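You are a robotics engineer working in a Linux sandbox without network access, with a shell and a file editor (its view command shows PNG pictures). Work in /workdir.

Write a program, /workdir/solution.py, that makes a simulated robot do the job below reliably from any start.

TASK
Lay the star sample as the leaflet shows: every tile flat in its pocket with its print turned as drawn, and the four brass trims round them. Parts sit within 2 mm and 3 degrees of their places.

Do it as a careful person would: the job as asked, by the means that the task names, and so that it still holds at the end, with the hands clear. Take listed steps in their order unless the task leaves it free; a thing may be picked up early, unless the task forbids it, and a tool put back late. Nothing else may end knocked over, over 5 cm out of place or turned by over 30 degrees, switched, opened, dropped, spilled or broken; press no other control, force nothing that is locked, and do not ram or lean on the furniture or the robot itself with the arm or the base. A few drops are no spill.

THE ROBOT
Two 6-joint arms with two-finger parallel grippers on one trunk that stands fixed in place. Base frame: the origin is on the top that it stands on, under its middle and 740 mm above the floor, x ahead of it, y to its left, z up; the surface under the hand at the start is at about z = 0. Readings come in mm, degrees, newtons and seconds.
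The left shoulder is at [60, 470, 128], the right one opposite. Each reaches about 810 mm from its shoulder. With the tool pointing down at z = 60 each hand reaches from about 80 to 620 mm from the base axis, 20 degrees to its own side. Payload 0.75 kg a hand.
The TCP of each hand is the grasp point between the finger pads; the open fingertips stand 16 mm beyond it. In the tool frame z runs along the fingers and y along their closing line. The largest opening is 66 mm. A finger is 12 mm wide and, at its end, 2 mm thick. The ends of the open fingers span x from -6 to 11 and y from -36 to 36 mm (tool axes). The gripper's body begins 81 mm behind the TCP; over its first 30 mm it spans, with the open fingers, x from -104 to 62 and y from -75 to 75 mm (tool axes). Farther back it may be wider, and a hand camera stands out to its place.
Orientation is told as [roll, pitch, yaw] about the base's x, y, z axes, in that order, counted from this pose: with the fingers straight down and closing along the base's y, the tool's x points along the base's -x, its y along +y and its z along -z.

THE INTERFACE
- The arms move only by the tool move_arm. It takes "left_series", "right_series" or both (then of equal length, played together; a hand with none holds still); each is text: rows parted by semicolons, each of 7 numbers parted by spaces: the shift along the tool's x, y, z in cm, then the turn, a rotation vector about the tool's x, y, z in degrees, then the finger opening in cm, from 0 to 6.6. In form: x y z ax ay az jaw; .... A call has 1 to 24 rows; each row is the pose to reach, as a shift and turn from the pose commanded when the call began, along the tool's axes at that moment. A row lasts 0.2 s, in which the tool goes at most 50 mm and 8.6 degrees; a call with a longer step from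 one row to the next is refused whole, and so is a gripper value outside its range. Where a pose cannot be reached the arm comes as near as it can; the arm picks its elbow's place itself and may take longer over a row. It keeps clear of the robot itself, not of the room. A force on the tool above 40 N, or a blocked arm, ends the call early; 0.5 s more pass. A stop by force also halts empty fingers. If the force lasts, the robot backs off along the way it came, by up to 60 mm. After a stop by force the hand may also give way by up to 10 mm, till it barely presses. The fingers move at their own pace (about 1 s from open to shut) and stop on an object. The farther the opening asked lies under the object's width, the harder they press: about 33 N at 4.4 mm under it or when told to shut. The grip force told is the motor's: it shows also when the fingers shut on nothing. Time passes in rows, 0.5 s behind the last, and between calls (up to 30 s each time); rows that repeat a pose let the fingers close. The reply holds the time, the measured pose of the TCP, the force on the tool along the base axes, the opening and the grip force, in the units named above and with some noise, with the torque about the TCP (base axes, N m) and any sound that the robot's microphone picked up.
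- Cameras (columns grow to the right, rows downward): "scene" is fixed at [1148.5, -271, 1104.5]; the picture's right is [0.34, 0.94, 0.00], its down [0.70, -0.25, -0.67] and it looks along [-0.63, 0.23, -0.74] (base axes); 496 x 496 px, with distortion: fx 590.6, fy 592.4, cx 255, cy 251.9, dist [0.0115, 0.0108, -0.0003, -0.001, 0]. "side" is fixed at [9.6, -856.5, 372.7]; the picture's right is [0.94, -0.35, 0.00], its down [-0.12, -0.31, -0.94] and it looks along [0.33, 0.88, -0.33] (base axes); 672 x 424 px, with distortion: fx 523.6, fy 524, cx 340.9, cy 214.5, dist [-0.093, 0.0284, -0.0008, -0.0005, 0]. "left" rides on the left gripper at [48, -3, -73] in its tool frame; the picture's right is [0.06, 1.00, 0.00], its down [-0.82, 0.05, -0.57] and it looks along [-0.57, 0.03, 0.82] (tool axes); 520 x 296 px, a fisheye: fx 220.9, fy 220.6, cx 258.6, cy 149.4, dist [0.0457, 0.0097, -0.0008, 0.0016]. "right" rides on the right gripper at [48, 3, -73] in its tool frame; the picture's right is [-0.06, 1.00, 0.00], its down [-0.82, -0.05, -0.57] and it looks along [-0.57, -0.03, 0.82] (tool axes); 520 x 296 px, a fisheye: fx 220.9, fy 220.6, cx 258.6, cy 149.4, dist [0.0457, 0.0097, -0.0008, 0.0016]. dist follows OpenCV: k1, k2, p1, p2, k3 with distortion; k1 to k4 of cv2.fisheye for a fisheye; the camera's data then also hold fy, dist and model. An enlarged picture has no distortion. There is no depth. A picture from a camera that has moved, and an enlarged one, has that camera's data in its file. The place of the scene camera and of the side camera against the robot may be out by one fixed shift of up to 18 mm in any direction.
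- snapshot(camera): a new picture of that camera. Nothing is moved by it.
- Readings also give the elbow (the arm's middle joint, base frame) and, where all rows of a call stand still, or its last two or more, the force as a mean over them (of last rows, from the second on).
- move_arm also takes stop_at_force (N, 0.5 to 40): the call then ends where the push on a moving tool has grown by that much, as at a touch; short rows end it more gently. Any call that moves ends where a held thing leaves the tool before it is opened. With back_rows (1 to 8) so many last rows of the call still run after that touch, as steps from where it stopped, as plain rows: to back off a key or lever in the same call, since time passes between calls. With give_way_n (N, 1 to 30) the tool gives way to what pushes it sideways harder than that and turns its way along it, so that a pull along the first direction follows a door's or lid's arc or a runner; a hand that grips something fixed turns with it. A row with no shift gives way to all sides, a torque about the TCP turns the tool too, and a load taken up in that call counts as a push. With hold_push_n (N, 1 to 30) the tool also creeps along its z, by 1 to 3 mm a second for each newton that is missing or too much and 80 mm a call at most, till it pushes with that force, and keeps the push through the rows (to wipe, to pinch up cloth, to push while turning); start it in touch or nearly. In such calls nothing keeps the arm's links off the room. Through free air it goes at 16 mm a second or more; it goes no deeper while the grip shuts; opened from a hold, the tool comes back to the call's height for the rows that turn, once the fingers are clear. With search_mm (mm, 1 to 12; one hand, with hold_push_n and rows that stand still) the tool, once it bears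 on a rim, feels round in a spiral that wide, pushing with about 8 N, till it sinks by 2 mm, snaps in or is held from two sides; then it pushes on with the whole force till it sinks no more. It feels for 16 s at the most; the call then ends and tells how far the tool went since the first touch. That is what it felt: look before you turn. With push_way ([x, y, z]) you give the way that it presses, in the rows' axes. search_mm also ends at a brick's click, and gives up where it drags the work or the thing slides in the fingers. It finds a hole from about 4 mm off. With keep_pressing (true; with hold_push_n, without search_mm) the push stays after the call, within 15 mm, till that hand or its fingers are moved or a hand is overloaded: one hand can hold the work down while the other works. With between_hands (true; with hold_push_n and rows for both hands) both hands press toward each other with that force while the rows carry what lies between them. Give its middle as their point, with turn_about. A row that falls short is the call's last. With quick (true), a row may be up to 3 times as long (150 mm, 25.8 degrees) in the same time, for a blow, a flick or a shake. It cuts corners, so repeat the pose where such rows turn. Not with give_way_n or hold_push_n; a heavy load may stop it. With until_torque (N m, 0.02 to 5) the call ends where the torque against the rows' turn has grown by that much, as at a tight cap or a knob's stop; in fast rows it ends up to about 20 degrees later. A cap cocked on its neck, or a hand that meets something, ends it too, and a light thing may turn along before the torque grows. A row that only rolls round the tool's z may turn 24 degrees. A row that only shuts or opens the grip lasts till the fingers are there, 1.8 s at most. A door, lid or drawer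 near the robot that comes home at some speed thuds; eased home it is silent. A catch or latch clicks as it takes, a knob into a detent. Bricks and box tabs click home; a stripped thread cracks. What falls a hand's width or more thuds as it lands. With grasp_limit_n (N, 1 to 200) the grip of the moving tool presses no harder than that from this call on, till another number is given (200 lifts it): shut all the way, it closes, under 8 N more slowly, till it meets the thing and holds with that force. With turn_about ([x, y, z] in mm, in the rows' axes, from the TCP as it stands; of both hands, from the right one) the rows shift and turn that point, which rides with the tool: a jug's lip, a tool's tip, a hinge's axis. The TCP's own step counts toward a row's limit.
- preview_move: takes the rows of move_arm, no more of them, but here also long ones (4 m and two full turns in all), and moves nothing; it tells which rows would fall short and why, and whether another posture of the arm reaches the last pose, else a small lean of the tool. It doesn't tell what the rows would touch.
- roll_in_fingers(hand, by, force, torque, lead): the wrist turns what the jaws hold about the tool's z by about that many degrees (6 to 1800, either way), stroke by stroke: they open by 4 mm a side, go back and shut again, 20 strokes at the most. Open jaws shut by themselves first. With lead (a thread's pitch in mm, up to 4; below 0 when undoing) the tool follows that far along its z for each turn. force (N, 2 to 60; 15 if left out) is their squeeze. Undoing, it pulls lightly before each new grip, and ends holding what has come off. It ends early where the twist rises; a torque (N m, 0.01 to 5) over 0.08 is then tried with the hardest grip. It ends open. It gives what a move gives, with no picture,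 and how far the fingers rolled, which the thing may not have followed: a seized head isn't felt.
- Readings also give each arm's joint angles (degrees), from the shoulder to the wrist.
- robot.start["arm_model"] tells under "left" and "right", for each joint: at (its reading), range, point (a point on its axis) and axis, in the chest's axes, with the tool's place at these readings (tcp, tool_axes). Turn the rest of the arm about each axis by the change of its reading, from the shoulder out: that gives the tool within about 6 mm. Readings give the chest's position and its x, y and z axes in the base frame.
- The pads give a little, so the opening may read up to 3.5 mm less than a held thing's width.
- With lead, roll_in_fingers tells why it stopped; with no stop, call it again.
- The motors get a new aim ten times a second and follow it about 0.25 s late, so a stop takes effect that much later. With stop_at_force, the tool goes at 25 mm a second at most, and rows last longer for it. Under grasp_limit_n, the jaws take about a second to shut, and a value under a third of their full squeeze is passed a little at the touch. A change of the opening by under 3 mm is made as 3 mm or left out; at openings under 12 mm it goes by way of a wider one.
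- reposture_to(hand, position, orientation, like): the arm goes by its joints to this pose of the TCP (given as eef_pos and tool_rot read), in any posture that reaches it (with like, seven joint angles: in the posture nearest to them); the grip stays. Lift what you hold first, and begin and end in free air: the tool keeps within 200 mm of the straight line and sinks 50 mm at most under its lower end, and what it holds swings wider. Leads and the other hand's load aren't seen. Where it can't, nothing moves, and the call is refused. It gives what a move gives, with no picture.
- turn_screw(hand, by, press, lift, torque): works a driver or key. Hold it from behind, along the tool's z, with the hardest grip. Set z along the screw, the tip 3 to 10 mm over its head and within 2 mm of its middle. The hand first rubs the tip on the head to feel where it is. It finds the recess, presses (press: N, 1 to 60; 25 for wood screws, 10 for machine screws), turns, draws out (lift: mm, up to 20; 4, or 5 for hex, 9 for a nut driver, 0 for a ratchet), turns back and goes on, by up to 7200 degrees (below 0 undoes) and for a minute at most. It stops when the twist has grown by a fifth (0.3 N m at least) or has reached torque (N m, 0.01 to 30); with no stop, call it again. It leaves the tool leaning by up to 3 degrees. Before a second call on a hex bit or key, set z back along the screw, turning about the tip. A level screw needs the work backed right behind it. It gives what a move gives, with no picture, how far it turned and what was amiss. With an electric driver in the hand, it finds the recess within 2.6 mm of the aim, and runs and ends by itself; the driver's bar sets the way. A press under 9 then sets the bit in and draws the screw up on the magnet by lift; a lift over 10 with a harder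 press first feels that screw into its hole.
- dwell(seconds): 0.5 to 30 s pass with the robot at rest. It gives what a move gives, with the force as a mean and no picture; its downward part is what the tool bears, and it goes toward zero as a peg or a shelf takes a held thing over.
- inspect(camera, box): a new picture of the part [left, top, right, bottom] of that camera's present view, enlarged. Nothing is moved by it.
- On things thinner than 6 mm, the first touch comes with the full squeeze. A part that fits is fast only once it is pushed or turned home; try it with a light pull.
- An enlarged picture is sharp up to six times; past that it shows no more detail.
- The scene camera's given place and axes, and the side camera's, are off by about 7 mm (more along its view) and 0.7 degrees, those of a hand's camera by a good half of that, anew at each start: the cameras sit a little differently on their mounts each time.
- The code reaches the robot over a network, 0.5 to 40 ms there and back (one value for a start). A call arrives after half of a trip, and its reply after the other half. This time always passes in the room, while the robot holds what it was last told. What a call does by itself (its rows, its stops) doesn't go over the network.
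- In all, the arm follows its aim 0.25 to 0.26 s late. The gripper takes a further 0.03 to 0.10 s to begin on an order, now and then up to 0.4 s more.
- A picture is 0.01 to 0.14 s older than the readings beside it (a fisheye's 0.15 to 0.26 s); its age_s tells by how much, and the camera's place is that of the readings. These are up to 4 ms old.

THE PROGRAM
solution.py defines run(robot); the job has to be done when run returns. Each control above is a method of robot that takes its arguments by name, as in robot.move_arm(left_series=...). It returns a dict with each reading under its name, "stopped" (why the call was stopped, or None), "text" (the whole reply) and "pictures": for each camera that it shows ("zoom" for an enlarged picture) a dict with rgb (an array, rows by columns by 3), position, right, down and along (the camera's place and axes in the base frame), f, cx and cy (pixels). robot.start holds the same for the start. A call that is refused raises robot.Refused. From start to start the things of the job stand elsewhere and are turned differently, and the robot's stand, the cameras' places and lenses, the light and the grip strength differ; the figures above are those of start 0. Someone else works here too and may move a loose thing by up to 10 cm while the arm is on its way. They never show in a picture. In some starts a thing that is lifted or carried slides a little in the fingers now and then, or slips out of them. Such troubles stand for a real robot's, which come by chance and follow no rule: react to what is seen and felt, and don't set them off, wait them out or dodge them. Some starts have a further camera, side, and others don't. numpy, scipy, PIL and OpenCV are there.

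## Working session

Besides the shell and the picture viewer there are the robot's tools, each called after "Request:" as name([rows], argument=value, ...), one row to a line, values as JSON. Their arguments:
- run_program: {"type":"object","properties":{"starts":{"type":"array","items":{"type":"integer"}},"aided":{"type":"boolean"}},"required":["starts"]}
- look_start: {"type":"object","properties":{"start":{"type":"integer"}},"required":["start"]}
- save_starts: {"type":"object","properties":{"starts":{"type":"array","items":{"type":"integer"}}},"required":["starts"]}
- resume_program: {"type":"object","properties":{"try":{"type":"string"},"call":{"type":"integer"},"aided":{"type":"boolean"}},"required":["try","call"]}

Start 0 reads:
t: 0.0
left_eef_pos: [345.2, 70.2, 211.1]
left_tool_rot: [1.0, 0.8, -0.4]
left_contact_force: [1.1, -0.8, -0.5]
left_moment: [0.01, -0.04, 0.01]
left_grip_width: 65.9
left_grasp_force: 0.1
left_joint angles: [54.5, 29.6, 0.0, 50.5, 0.1, 101.2, 54.0]
left_elbow: [175.9, 306.9, 358.9]
right_eef_pos: [309.1, -171.0, 273.9]
right_tool_rot: [-0.8, 0.6, 0.2]
right_contact_force: [0.0, 0.3, -0.7]
right_moment: [0.03, -0.03, 0.01]
right_grip_width: 65.9
right_grasp_force: 0.0
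right_joint angles: [50.2, 7.5, 0.0, 71.8, 0.0, 101.8, 50.0]
right_elbow: [122.8, -394.9, 418.0]
chest position: [0.0, 0.0, 128.0]
chest axes: [[1.0, 0.0, 0.0], [0.0, 1.0, 0.0], [0.0, 0.0, 1.0]]
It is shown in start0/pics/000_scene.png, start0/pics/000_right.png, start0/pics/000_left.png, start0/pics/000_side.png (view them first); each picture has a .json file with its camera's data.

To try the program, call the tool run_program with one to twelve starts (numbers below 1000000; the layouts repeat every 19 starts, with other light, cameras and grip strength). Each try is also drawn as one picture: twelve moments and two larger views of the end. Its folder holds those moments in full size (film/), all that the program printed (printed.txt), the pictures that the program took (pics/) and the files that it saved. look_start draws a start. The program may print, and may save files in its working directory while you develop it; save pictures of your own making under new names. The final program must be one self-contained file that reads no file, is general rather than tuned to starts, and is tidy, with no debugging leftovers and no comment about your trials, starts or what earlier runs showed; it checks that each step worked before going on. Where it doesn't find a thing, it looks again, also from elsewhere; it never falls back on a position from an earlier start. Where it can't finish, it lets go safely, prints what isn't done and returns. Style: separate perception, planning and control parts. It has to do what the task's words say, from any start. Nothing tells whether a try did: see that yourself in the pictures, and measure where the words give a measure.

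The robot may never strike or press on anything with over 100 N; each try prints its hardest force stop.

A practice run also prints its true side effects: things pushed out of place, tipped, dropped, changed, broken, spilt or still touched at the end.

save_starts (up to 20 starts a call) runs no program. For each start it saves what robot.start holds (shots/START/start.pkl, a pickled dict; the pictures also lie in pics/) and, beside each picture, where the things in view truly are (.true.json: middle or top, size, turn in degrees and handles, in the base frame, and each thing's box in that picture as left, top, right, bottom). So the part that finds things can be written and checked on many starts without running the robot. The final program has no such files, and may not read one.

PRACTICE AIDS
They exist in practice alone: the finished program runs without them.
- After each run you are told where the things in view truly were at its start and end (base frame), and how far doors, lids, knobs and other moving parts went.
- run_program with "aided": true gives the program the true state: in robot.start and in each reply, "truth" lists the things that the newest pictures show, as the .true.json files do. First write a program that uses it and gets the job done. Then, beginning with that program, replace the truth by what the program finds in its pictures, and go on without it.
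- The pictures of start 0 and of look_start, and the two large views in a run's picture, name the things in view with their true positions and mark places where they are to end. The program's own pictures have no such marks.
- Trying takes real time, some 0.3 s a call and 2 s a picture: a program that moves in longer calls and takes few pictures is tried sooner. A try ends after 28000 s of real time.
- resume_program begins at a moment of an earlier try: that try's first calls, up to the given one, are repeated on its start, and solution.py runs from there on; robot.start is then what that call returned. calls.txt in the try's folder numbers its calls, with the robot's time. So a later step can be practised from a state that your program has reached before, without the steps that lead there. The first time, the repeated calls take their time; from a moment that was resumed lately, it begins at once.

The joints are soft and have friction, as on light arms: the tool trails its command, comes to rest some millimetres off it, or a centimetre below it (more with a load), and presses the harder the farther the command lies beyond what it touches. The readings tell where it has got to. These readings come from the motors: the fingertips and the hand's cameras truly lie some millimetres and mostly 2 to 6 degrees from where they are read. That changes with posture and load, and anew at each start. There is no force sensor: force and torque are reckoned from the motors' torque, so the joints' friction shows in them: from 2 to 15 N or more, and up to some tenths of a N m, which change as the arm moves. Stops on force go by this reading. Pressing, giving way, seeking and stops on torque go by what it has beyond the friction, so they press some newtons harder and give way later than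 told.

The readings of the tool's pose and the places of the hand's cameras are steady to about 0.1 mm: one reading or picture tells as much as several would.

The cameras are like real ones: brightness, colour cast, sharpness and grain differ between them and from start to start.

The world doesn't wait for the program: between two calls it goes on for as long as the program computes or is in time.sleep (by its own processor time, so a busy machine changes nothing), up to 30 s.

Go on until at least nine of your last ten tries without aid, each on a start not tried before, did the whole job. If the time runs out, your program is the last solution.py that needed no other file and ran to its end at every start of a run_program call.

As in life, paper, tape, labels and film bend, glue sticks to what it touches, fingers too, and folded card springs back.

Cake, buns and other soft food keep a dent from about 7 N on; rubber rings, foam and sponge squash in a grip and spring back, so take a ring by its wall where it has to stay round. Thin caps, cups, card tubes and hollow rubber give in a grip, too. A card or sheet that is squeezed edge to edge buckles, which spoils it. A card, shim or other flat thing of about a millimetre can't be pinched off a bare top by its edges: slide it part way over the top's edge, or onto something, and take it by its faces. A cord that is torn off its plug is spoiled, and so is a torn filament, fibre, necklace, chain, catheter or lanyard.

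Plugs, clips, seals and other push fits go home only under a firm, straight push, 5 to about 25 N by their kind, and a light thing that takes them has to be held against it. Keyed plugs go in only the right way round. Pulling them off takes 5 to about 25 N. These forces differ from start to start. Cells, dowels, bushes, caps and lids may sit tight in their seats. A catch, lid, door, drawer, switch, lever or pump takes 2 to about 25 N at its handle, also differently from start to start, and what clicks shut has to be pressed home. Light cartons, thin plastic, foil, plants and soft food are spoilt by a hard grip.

```bash
cd /workdir; ls -laR . | head -50; for f in start0/pics/*.json; do echo $f; cat $f; echo; done; nproc; free -g; python3 -V; pip list 2>/dev/null
```

```text
.:
total 16
drwxr-xr-x  4 agent agent 4096 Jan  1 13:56 .
drwxr-xr-x 22 root  root  4096 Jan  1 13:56 ..
drwxr-xr-x  2 agent agent 4096 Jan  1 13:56 pics
drwxr-xr-x  3 agent agent 4096 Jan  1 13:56 start0

./pics:
total 8
drwxr-xr-x 2 agent agent 4096 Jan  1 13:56 .
drwxr-xr-x 4 agent agent 4096 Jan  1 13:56 ..

./start0:
total 12
drwxr-xr-x 3 agent agent 4096 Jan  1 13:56 .
drwxr-xr-x 4 agent agent 4096 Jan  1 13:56 ..
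drwxr-xr-x 2 agent agent 4096 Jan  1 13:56 pics

./start0/pics:
total 1256
drwxr-xr-x 2 agent agent   4096 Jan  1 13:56 .
drwxr-xr-x 3 agent agent   4096 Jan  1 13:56 ..
-rw-r--r-- 1 agent agent    269 Jan  1  1970 000_left.json
-rw-r--r-- 1 agent agent 257120 Jan  1  1970 000_left.png
-rw-r--r-- 1 agent agent    274 Jan  1  1970 000_right.json
-rw-r--r-- 1 agent agent 243836 Jan  1  1970 000_right.png
-rw-r--r-- 1 agent agent    275 Jan  1  1970 000_scene.json
-rw-r--r-- 1 agent agent 351826 Jan  1  1970 000_scene.png
-rw-r--r-- 1 agent agent    273 Jan  1  1970 000_side.json
-rw-r--r-- 1 agent agent 403578 Jan  1  1970 000_side.png
start0/pics/000_left.json
{"position": [298.4, 66.3, 285.9], "right": [-0.0512, 0.9985, 0.0205], "down": [0.8248, 0.0307, 0.5645], "along": [0.563, 0.0459, -0.8251], "f": 220.9, "cx": 258.6, "cy": 149.4, "fy": 220.6, "dist": [0.0457, 0.0097, -0.0008, 0.0016], "model": "fisheye", "age_s": 0.248}
start0/pics/000_right.json
{"position": [262.6, -167.6, 347.0], "right": [0.0568, 0.9983, -0.0132], "down": [0.8226, -0.0393, 0.5672], "along": [0.5658, -0.0431, -0.8235], "f": 220.9, "cx": 258.6, "cy": 149.4, "fy": 220.6, "dist": [0.0457, 0.0097, -0.0008, 0.0016], "model": "fisheye", "age_s": 0.177}
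start0/pics/000_scene.json
{"position": [1148.5, -271.0, 1104.5], "right": [0.3397, 0.9405, 0.0], "down": [0.6952, -0.2511, -0.6735], "along": [-0.6335, 0.2288, -0.7392], "f": 590.6, "cx": 255.0, "cy": 251.9, "fy": 592.4, "dist": [0.0115, 0.0108, -0.0003, -0.001, 0], "model": "radial", "age_s": 0.111}
start0/pics/000_side.json
{"position": [9.6, -856.5, 372.7], "right": [0.9361, -0.3518, 0.0], "down": [-0.1176, -0.3128, -0.9425], "along": [0.3316, 0.8823, -0.3341], "f": 523.6, "cx": 340.9, "cy": 214.5, "fy": 524.0, "dist": [-0.093, 0.0284, -0.0008, -0.0005, 0], "model": "radial", "age_s": 0.111}
2
               total        used        free      shared  buff/cache   available
Mem:               3           0           3           0           0           3
Swap:              0           0           0
Python 3.13.15
```

View /workdir/start0/pics/000_scene.png

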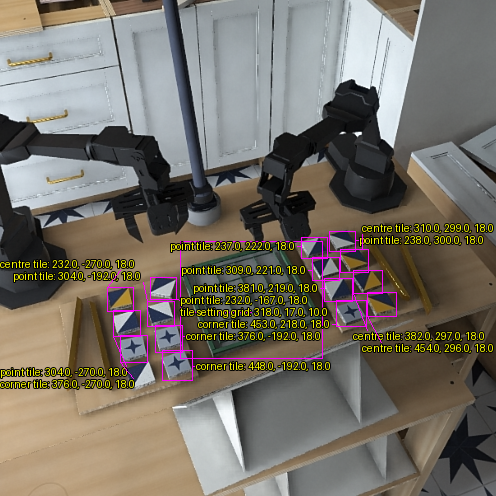

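View /workdir/start0/pics/000_right.png

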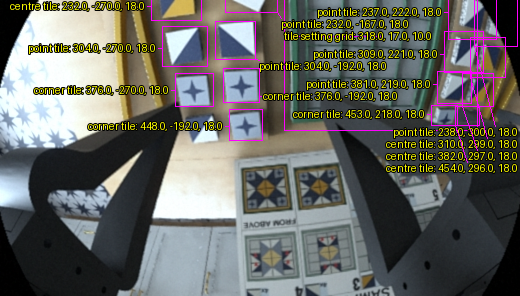

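View /workdir/start0/pics/000_left.png

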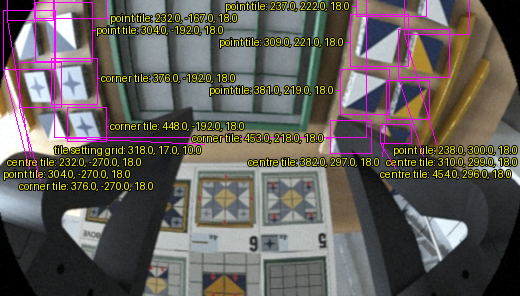

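View /workdir/start0/pics/000_side.png

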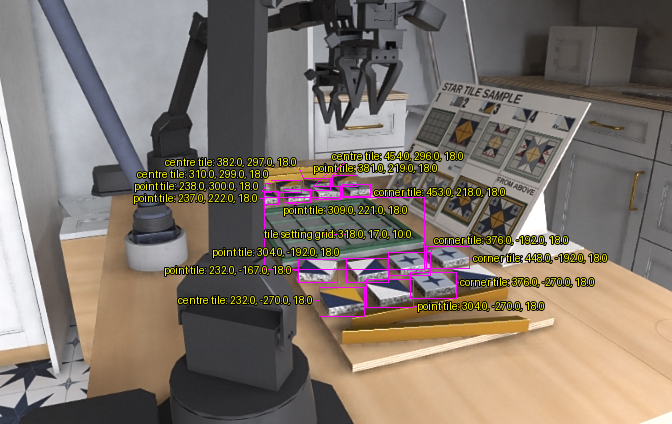

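Request:
save_starts(starts=[0,1,2,3,4,5,6,7,8,9,10,11,12,13,14,15,16,17,18])

```text
shots/0: start.pkl, pics/000_scene.true.json, pics/000_right.true.json, pics/000_left.true.json, pics/000_side.true.json
shots/1: start.pkl, pics/000_scene.true.json, pics/000_right.true.json, pics/000_left.true.json, pics/000_side.true.json
shots/2: start.pkl, pics/000_scene.true.json, pics/000_right.true.json, pics/000_left.true.json, pics/000_side.true.json
shots/3: start.pkl, pics/000_scene.true.json, pics/000_right.true.json, pics/000_left.true.json, pics/000_side.true.json
shots/4: start.pkl, pics/000_scene.true.json, pics/000_right.true.json, pics/000_left.true.json, pics/000_side.true.json
shots/5: start.pkl, pics/000_scene.true.json, pics/000_right.true.json, pics/000_left.true.json, pics/000_side.true.json
shots/6: start.pkl, pics/000_scene.true.json, pics/000_right.true.json, pics/000_left.true.json, pics/000_side.true.json
shots/7: start.pkl, pics/000_scene.true.json, pics/000_right.true.json, pics/000_left.true.json, pics/000_side.true.json
shots/8: start.pkl, pics/000_scene.true.json, pics/000_right.true.json, pics/000_left.true.json, pics/000_side.true.json
shots/9: start.pkl, pics/000_scene.true.json, pics/000_right.true.json, pics/000_left.true.json, pics/000_side.true.json
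shots/10: start.pkl, pics/000_scene.true.json, pics/000_right.true.json, pics/000_left.true.json, pics/000_side.true.json
shots/11: start.pkl, pics/000_scene.true.json, pics/000_right.true.json, pics/000_left.true.json, pics/000_side.true.json
shots/12: start.pkl, pics/000_scene.true.json, pics/000_right.true.json, pics/000_left.true.json, pics/000_side.true.json
shots/13: start.pkl, pics/000_scene.true.json, pics/000_right.true.json, pics/000_left.true.json, pics/000_side.true.json
shots/14: start.pkl, pics/000_scene.true.json, pics/000_right.true.json, pics/000_left.true.json, pics/000_side.true.json
shots/15: start.pkl, pics/000_scene.true.json, pics/000_right.true.json, pics/000_left.true.json, pics/000_side.true.json
shots/16: start.pkl, pics/000_scene.true.json, pics/000_right.true.json, pics/000_left.true.json, pics/000_side.true.json
shots/17: start.pkl, pics/000_scene.true.json, pics/000_right.true.json, pics/000_left.true.json, pics/000_side.true.json
shots/18: start.pkl, pics/000_scene.true.json, pics/000_right.true.json, pics/000_left.true.json, pics/000_side.true.json
```

```bash
cd /workdir; python3 -c "
import numpy, scipy, cv2, PIL
print(numpy.__version__, scipy.__version__, cv2.__version__, PIL.__version__)
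"; python3 -c "import matplotlib" ; python3 -c "import torch"; python3 -c "import sklearn"; python3 -c "import mujoco"; which gcc g++
```

```text
2.3.5 1.16.1 4.12.0 12.3.0Traceback (most recent call last):
  File "<string>", line 1, in <module>
    import matplotlib
ModuleNotFoundError: No module named 'matplotlib'
Traceback (most recent call last):
  File "<string>", line 1, in <module>
    import torch
ModuleNotFoundError: No module named 'torch'
Traceback (most recent call last):
  File "<string>", line 1, in <module>
    import sklearn
ModuleNotFoundError: No module named 'sklearn'
which: no gcc in (/usr/local/sbin:/usr/local/bin:/usr/sbin:/usr/bin:/sbin:/bin)
which: no g++ in (/usr/local/sbin:/usr/local/bin:/usr/sbin:/usr/bin:/sbin:/bin)
```

```bash
cd /workdir; ls -R shots/0; cat shots/0/pics/000_scene.true.json; echo; python3 -c "
import pickle, pprint
s=pickle.load(open('shots/0/start.pkl','rb'))
for k,v in s.items():
    if k=='pictures':
        for c,p in v.items():
            print(c,{a:(b if a!='rgb' else b.shape) for a,b in p.items()})
    else:
        print(k); pprint.pprint(v,width=200,compact=True)
"
```

```text
shots/0:
pics
start.pkl

shots/0/pics:
000_left.json
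000_left.png
000_left.true.json
000_right.json
000_right.png
000_right.true.json
000_scene.json
000_scene.png
000_scene.true.json
000_side.json
000_side.png
000_side.true.json
{"time_s": 0.0, "things": [{"name": "tile setting grid", "centre": [318.0, 17.0, 10.0], "size": [260.0, 260.0, 20.0], "yaw": -90.0, "tilt": 0, "foot_top_z": [0.0, 20.0], "box": [180, 241, 322, 358]}, {"name": "point tile", "centre": [237.0, 222.0, 18.0], "size": [50.0, 50.0, 12.0], "yaw": 179.0, "tilt": 0, "foot_top_z": [12.0, 24.0], "box": [301, 237, 327, 258]}, {"name": "point tile", "centre": [309.0, 221.0, 18.0], "size": [50.0, 50.0, 12.0], "yaw": 0.0, "tilt": 0, "foot_top_z": [12.0, 24.0], "box": [312, 257, 339, 280]}, {"name": "point tile", "centre": [381.0, 219.0, 18.0], "size": [50.0, 50.0, 12.0], "yaw": 176.0, "tilt": 0, "foot_top_z": [12.0, 24.0], "box": [324, 278, 352, 301]}, {"name": "corner tile", "centre": [453.0, 218.0, 18.0], "size": [50.0, 50.0, 12.0], "yaw": 1.0, "tilt": 0, "foot_top_z": [12.0, 24.0], "box": [336, 300, 366, 326]}, {"name": "point tile", "centre": [238.0, 300.0, 18.0], "size": [50.0, 50.0, 12.0], "yaw": -91.0, "tilt": 0, "foot_top_z": [12.0, 24.0], "box": [329, 231, 355, 251]}, {"name": "centre tile", "centre": [310.0, 299.0, 18.0], "size": [50.0, 50.0, 12.0], "yaw": 91.0, "tilt": 0, "foot_top_z": [12.0, 24.0], "box": [340, 249, 368, 272]}, {"name": "centre tile", "centre": [382.0, 297.0, 18.0], "size": [50.0, 50.0, 12.0], "yaw": -177.0, "tilt": 0, "foot_top_z": [12.0, 24.0], "box": [353, 270, 382, 293]}, {"name": "centre tile", "centre": [454.0, 296.0, 18.0], "size": [50.0, 50.0, 12.0], "yaw": 87.0, "tilt": 0, "foot_top_z": [12.0, 24.0], "box": [367, 292, 396, 316]}, {"name": "point tile", "centre": [232.0, -167.0, 18.0], "size": [50.0, 50.0, 12.0], "yaw": -30.0,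 "tilt": 0, "foot_top_z": [12.0, 24.0], "box": [150, 277, 176, 299]}, {"name": "point tile", "centre": [304.0, -192.0, 18.0], "size": [50.0, 50.0, 12.0], "yaw": 89.0, "tilt": 0, "foot_top_z": [12.0, 24.0], "box": [147, 301, 174, 326]}, {"name": "corner tile", "centre": [376.0, -192.0, 18.0], "size": [50.0, 50.0, 12.0], "yaw": 178.0, "tilt": 0, "foot_top_z": [12.0, 24.0], "box": [155, 325, 182, 352]}, {"name": "corner tile", "centre": [448.0, -192.0, 18.0], "size": [50.0, 50.0, 12.0], "yaw": 92.0, "tilt": 0, "foot_top_z": [12.0, 24.0], "box": [162, 350, 192, 380]}, {"name": "centre tile", "centre": [232.0, -270.0, 18.0], "size": [50.0, 50.0, 12.0], "yaw": 177.0, "tilt": 0, "foot_top_z": [12.0, 24.0], "box": [107, 287, 133, 311]}, {"name": "point tile", "centre": [304.0, -270.0, 18.0], "size": [50.0, 50.0, 12.0], "yaw": 180.0, "tilt": 0, "foot_top_z": [12.0, 24.0], "box": [113, 310, 140, 336]}, {"name": "corner tile", "centre": [376.0, -270.0, 18.0], "size": [50.0, 50.0, 12.0], "yaw": 87.0, "tilt": 0, "foot_top_z": [12.0, 24.0], "box": [120, 335, 147, 362]}]}
stopped
None
text
('t: 0.0\n'
 'left_eef_pos: [345.2, 70.2, 211.1]\n'
 'left_tool_rot: [1.0, 0.8, -0.4]\n'
 'left_contact_force: [1.1, -0.8, -0.5]\n'
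 'left_moment: [0.01, -0.04, 0.01]\n'
 'left_grip_width: 65.9\n'
 'left_grasp_force: 0.1\n'
 'left_joint angles: [54.5, 29.6, 0.0, 50.5, 0.1, 101.2, 54.0]\n'
 'left_elbow: [175.9, 306.9, 358.9]\n'
 'right_eef_pos: [309.1, -171.0, 273.9]\n'
 'right_tool_rot: [-0.8, 0.6, 0.2]\n'
 'right_contact_force: [0.0, 0.3, -0.7]\n'
 'right_moment: [0.03, -0.03, 0.01]\n'
 'right_grip_width: 65.9\n'
 'right_grasp_force: 0.0\n'
 'right_joint angles: [50.2, 7.5, 0.0, 71.8, 0.0, 101.8, 50.0]\n'
 'right_elbow: [122.8, -394.9, 418.0]\n'
 'chest position: [0.0, 0.0, 128.0]\n'
 'chest axes: [[1.0, 0.0, 0.0], [0.0, 1.0, 0.0], [0.0, 0.0, 1.0]]')
t
0.0
left_eef_pos
[345.2, 70.2, 211.1]
left_tool_rot
[1.0, 0.8, -0.4]
left_contact_force
[1.1, -0.8, -0.5]
left_moment
[0.01, -0.04, 0.01]
left_grip_width
65.9
left_grasp_force
0.1
left_joint angles
[54.5, 29.6, 0.0, 50.5, 0.1, 101.2, 54.0]
left_elbow
[175.9, 306.9, 358.9]
right_eef_pos
[309.1, -171.0, 273.9]
right_tool_rot
[-0.8, 0.6, 0.2]
right_contact_force
[0.0, 0.3, -0.7]
right_moment
[0.03, -0.03, 0.01]
right_grip_width
65.9
right_grasp_force
0.0
right_joint angles
[50.2, 7.5, 0.0, 71.8, 0.0, 101.8, 50.0]
right_elbow
[122.8, -394.9, 418.0]
chest position
[0.0, 0.0, 128.0]
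chest axes
[[1.0, 0.0, 0.0], [0.0, 1.0, 0.0], [0.0, 0.0, 1.0]]
scene {'position': array([1148.5, -271. , 1104.5]), 'right': array([0.3397, 0.9405, 0.    ]), 'down': array([ 0.6952, -0.2511, -0.6735]), 'along': array([-0.6335,  0.2288, -0.7392]), 'f': 590.6, 'cx': 255.0, 'cy': 251.9, 'fy': 592.4, 'dist': array([ 0.0115,  0.0108, -0.0003, -0.001 ,  0.    ]), 'model': 'radial', 'age_s': 0.111, 'rgb': (496, 496, 3)}
right {'position': array([ 262.6, -167.6,  347. ]), 'right': array([ 0.0568,  0.9983, -0.0132]), 'down': array([ 0.8226, -0.0393,  0.5672]), 'along': array([ 0.5658, -0.0431, -0.8235]), 'f': 220.9, 'cx': 258.6, 'cy': 149.4, 'fy': 220.6, 'dist': array([ 0.0457,  0.0097, -0.0008,  0.0016]), 'model': 'fisheye', 'age_s': 0.177, 'rgb': (296, 520, 3)}
left {'position': array([298.4,  66.3, 285.9]), 'right': array([-0.0512,  0.9985,  0.0205]), 'down': array([0.8248, 0.0307, 0.5645]), 'along': array([ 0.563 ,  0.0459, -0.8251]), 'f': 220.9, 'cx': 258.6, 'cy': 149.4, 'fy': 220.6, 'dist': array([ 0.0457,  0.0097, -0.0008,  0.0016]), 'model': 'fisheye', 'age_s': 0.248, 'rgb': (296, 520, 3)}
side {'position': array([   9.6, -856.5,  372.7]), 'right': array([ 0.9361, -0.3518,  0.    ]), 'down': array([-0.1176, -0.3128, -0.9425]), 'along': array([ 0.3316,  0.8823, -0.3341]), 'f': 523.6, 'cx': 340.9, 'cy': 214.5, 'fy': 524.0, 'dist': array([-0.093 ,  0.0284, -0.0008, -0.0005,  0.    ]), 'model': 'radial', 'age_s': 0.111, 'rgb': (424, 672, 3)}
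arm_model
{'left': {'at': [54.47, 29.64, 0.0, 50.53, 0.1, 101.18, 54.01],
          'axis': [[0.0, 0.0, -1.0], [0.8138, 0.5811, 0.0], [0.0, 0.0, 0.0], [0.8138, 0.5811, 0.0], [-0.5726, 0.8018, -0.1708], [0.814, 0.5809, -0.0017], [0.015, -0.0181, 0.9997]],
          'point': [[60.0, 470.0, -48.0], [60.0, 470.0, 0.0], [60.0, 470.0, 0.0], [176.3, 307.1, 231.3], [290.8, 146.8, 265.5], [348.1, 66.6, 282.6], [346.5, 68.5, 177.9]],
          'range': [[-175.0, 175.0], [-104.0, 70.0], [0.0, 0.0], [2.0, 178.0], [-175.0, 175.0], [-105.0, 126.0], [-175.0, 175.0]],
          'slides': [False, False, False, False, False, False, False],
          'tcp': [345.2, 70.2, 82.9],
          'tool_axes': [[-0.9999, 0.0074, 0.0143], [0.0077, 0.9998, 0.018], [-0.0142, 0.0181, -0.9997]]},
 'right': {'at': [50.22, 7.5, 0.0, 71.77, -0.04, 101.79, 49.97],
           'axis': [[0.0, 0.0, 1.0], [-0.7685, 0.6398, 0.0], [0.0, 0.0, 0.0], [-0.7685, 0.6398, 0.0], [0.6286, 0.7551, 0.1863], [-0.7684, 0.6399, -0.0008], [-0.0112, -0.0147, -0.9998]],
           'point': [[60.0, -470.0, -48.0], [60.0, -470.0, 0.0], [60.0, -470.0, 0.0], [122.8, -394.5, 289.7], [248.5, -243.5, 327.0], [311.4, -168.0, 345.6], [310.2, -169.6, 240.9]],
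           'range': [[-175.0, 175.0], [-104.0, 70.0], [0.0, 0.0], [2.0, 178.0], [-175.0, 175.0], [-105.0, 126.0], [-175.0, 175.0]],
           'slides': [False, False, False, False, False, False, False],
           'tcp': [309.2, -171.0, 145.9],
           'tool_axes': [[-0.9999, -0.0034, 0.0105], [-0.0036, 0.9999, -0.0146], [-0.0105, -0.0147, -0.9998]]}}
```

Request:
look_start(start=1)

```text
t: 0.0
left_eef_pos: [342.0, 85.2, 210.4]
left_tool_rot: [1.1, 0.8, -0.4]
left_contact_force: [-0.5, 0.4, 0.8]
left_moment: [-0.01, 0.02, -0.01]
left_grip_width: 66.0
left_grasp_force: 0.1
left_joint angles: [53.8, 25.8, 0.0, 56.9, 0.0, 98.7, 53.3]
left_elbow: [168.9, 321.0, 371.9]
right_eef_pos: [343.0, -239.3, 253.4]
right_tool_rot: [-0.7, 0.9, 0.2]
right_contact_force: [0.9, -0.1, 0.4]
right_moment: [-0.02, -0.03, 0.01]
right_grip_width: 66.0
right_grasp_force: 0.1
right_joint angles: [39.2, 2.1, 0.0, 82.7, 0.0, 96.4, 39.0]
right_elbow: [115.1, -425.8, 425.9]
chest position: [-0.1, -0.0, 127.9]
chest axes: [[1.0, 0.0, 0.0], [0.0, 1.0, 0.0], [0.0, 0.0, 1.0]]
pictures: runs/002_start1/pics/000_scene.png, runs/002_start1/pics/000_right.png, runs/002_start1/pics/000_left.png, runs/002_start1/pics/000_side.png
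```

```bash
cd /workdir; mkdir -p view; python3 -c "
import cv2, numpy as np
for cam,sc in (('scene',2),('side',2),('left',2.5),('right',2.5)):
    im=cv2.imread(f'shots/0/pics/000_{cam}.png')
    cv2.imwrite(f'view/s0_{cam}.png',cv2.resize(im,None,fx=sc,fy=sc,interpolation=cv2.INTER_CUBIC))
ims=[cv2.imread(f'shots/{i}/pics/000_scene.png') for i in range(19)]
print([i.shape for i in ims])
ims=[cv2.resize(i,(496,496)) for i in ims]+[np.zeros((496,496,3),np.uint8)]
for k in range(2):
  rows=[np.hstack(ims[k*12+r*4:k*12+r*4+4]) for r in range(3 if k==0 else 2)]
  cv2.imwrite(f'view/scenes{k}.png',np.vstack(rows))
"
```

```text
[(496, 496, 3), (496, 496, 3), (496, 496, 3), (496, 496, 3), (496, 496, 3), (496, 496, 3), (496, 496, 3), (496, 496, 3), (496, 496, 3), (496, 496, 3), (496, 496, 3), (496, 496, 3), (496, 496, 3), (496, 496, 3), (496, 496, 3), (496, 496, 3), (496, 496, 3), (496, 496, 3), (496, 496, 3)]
```

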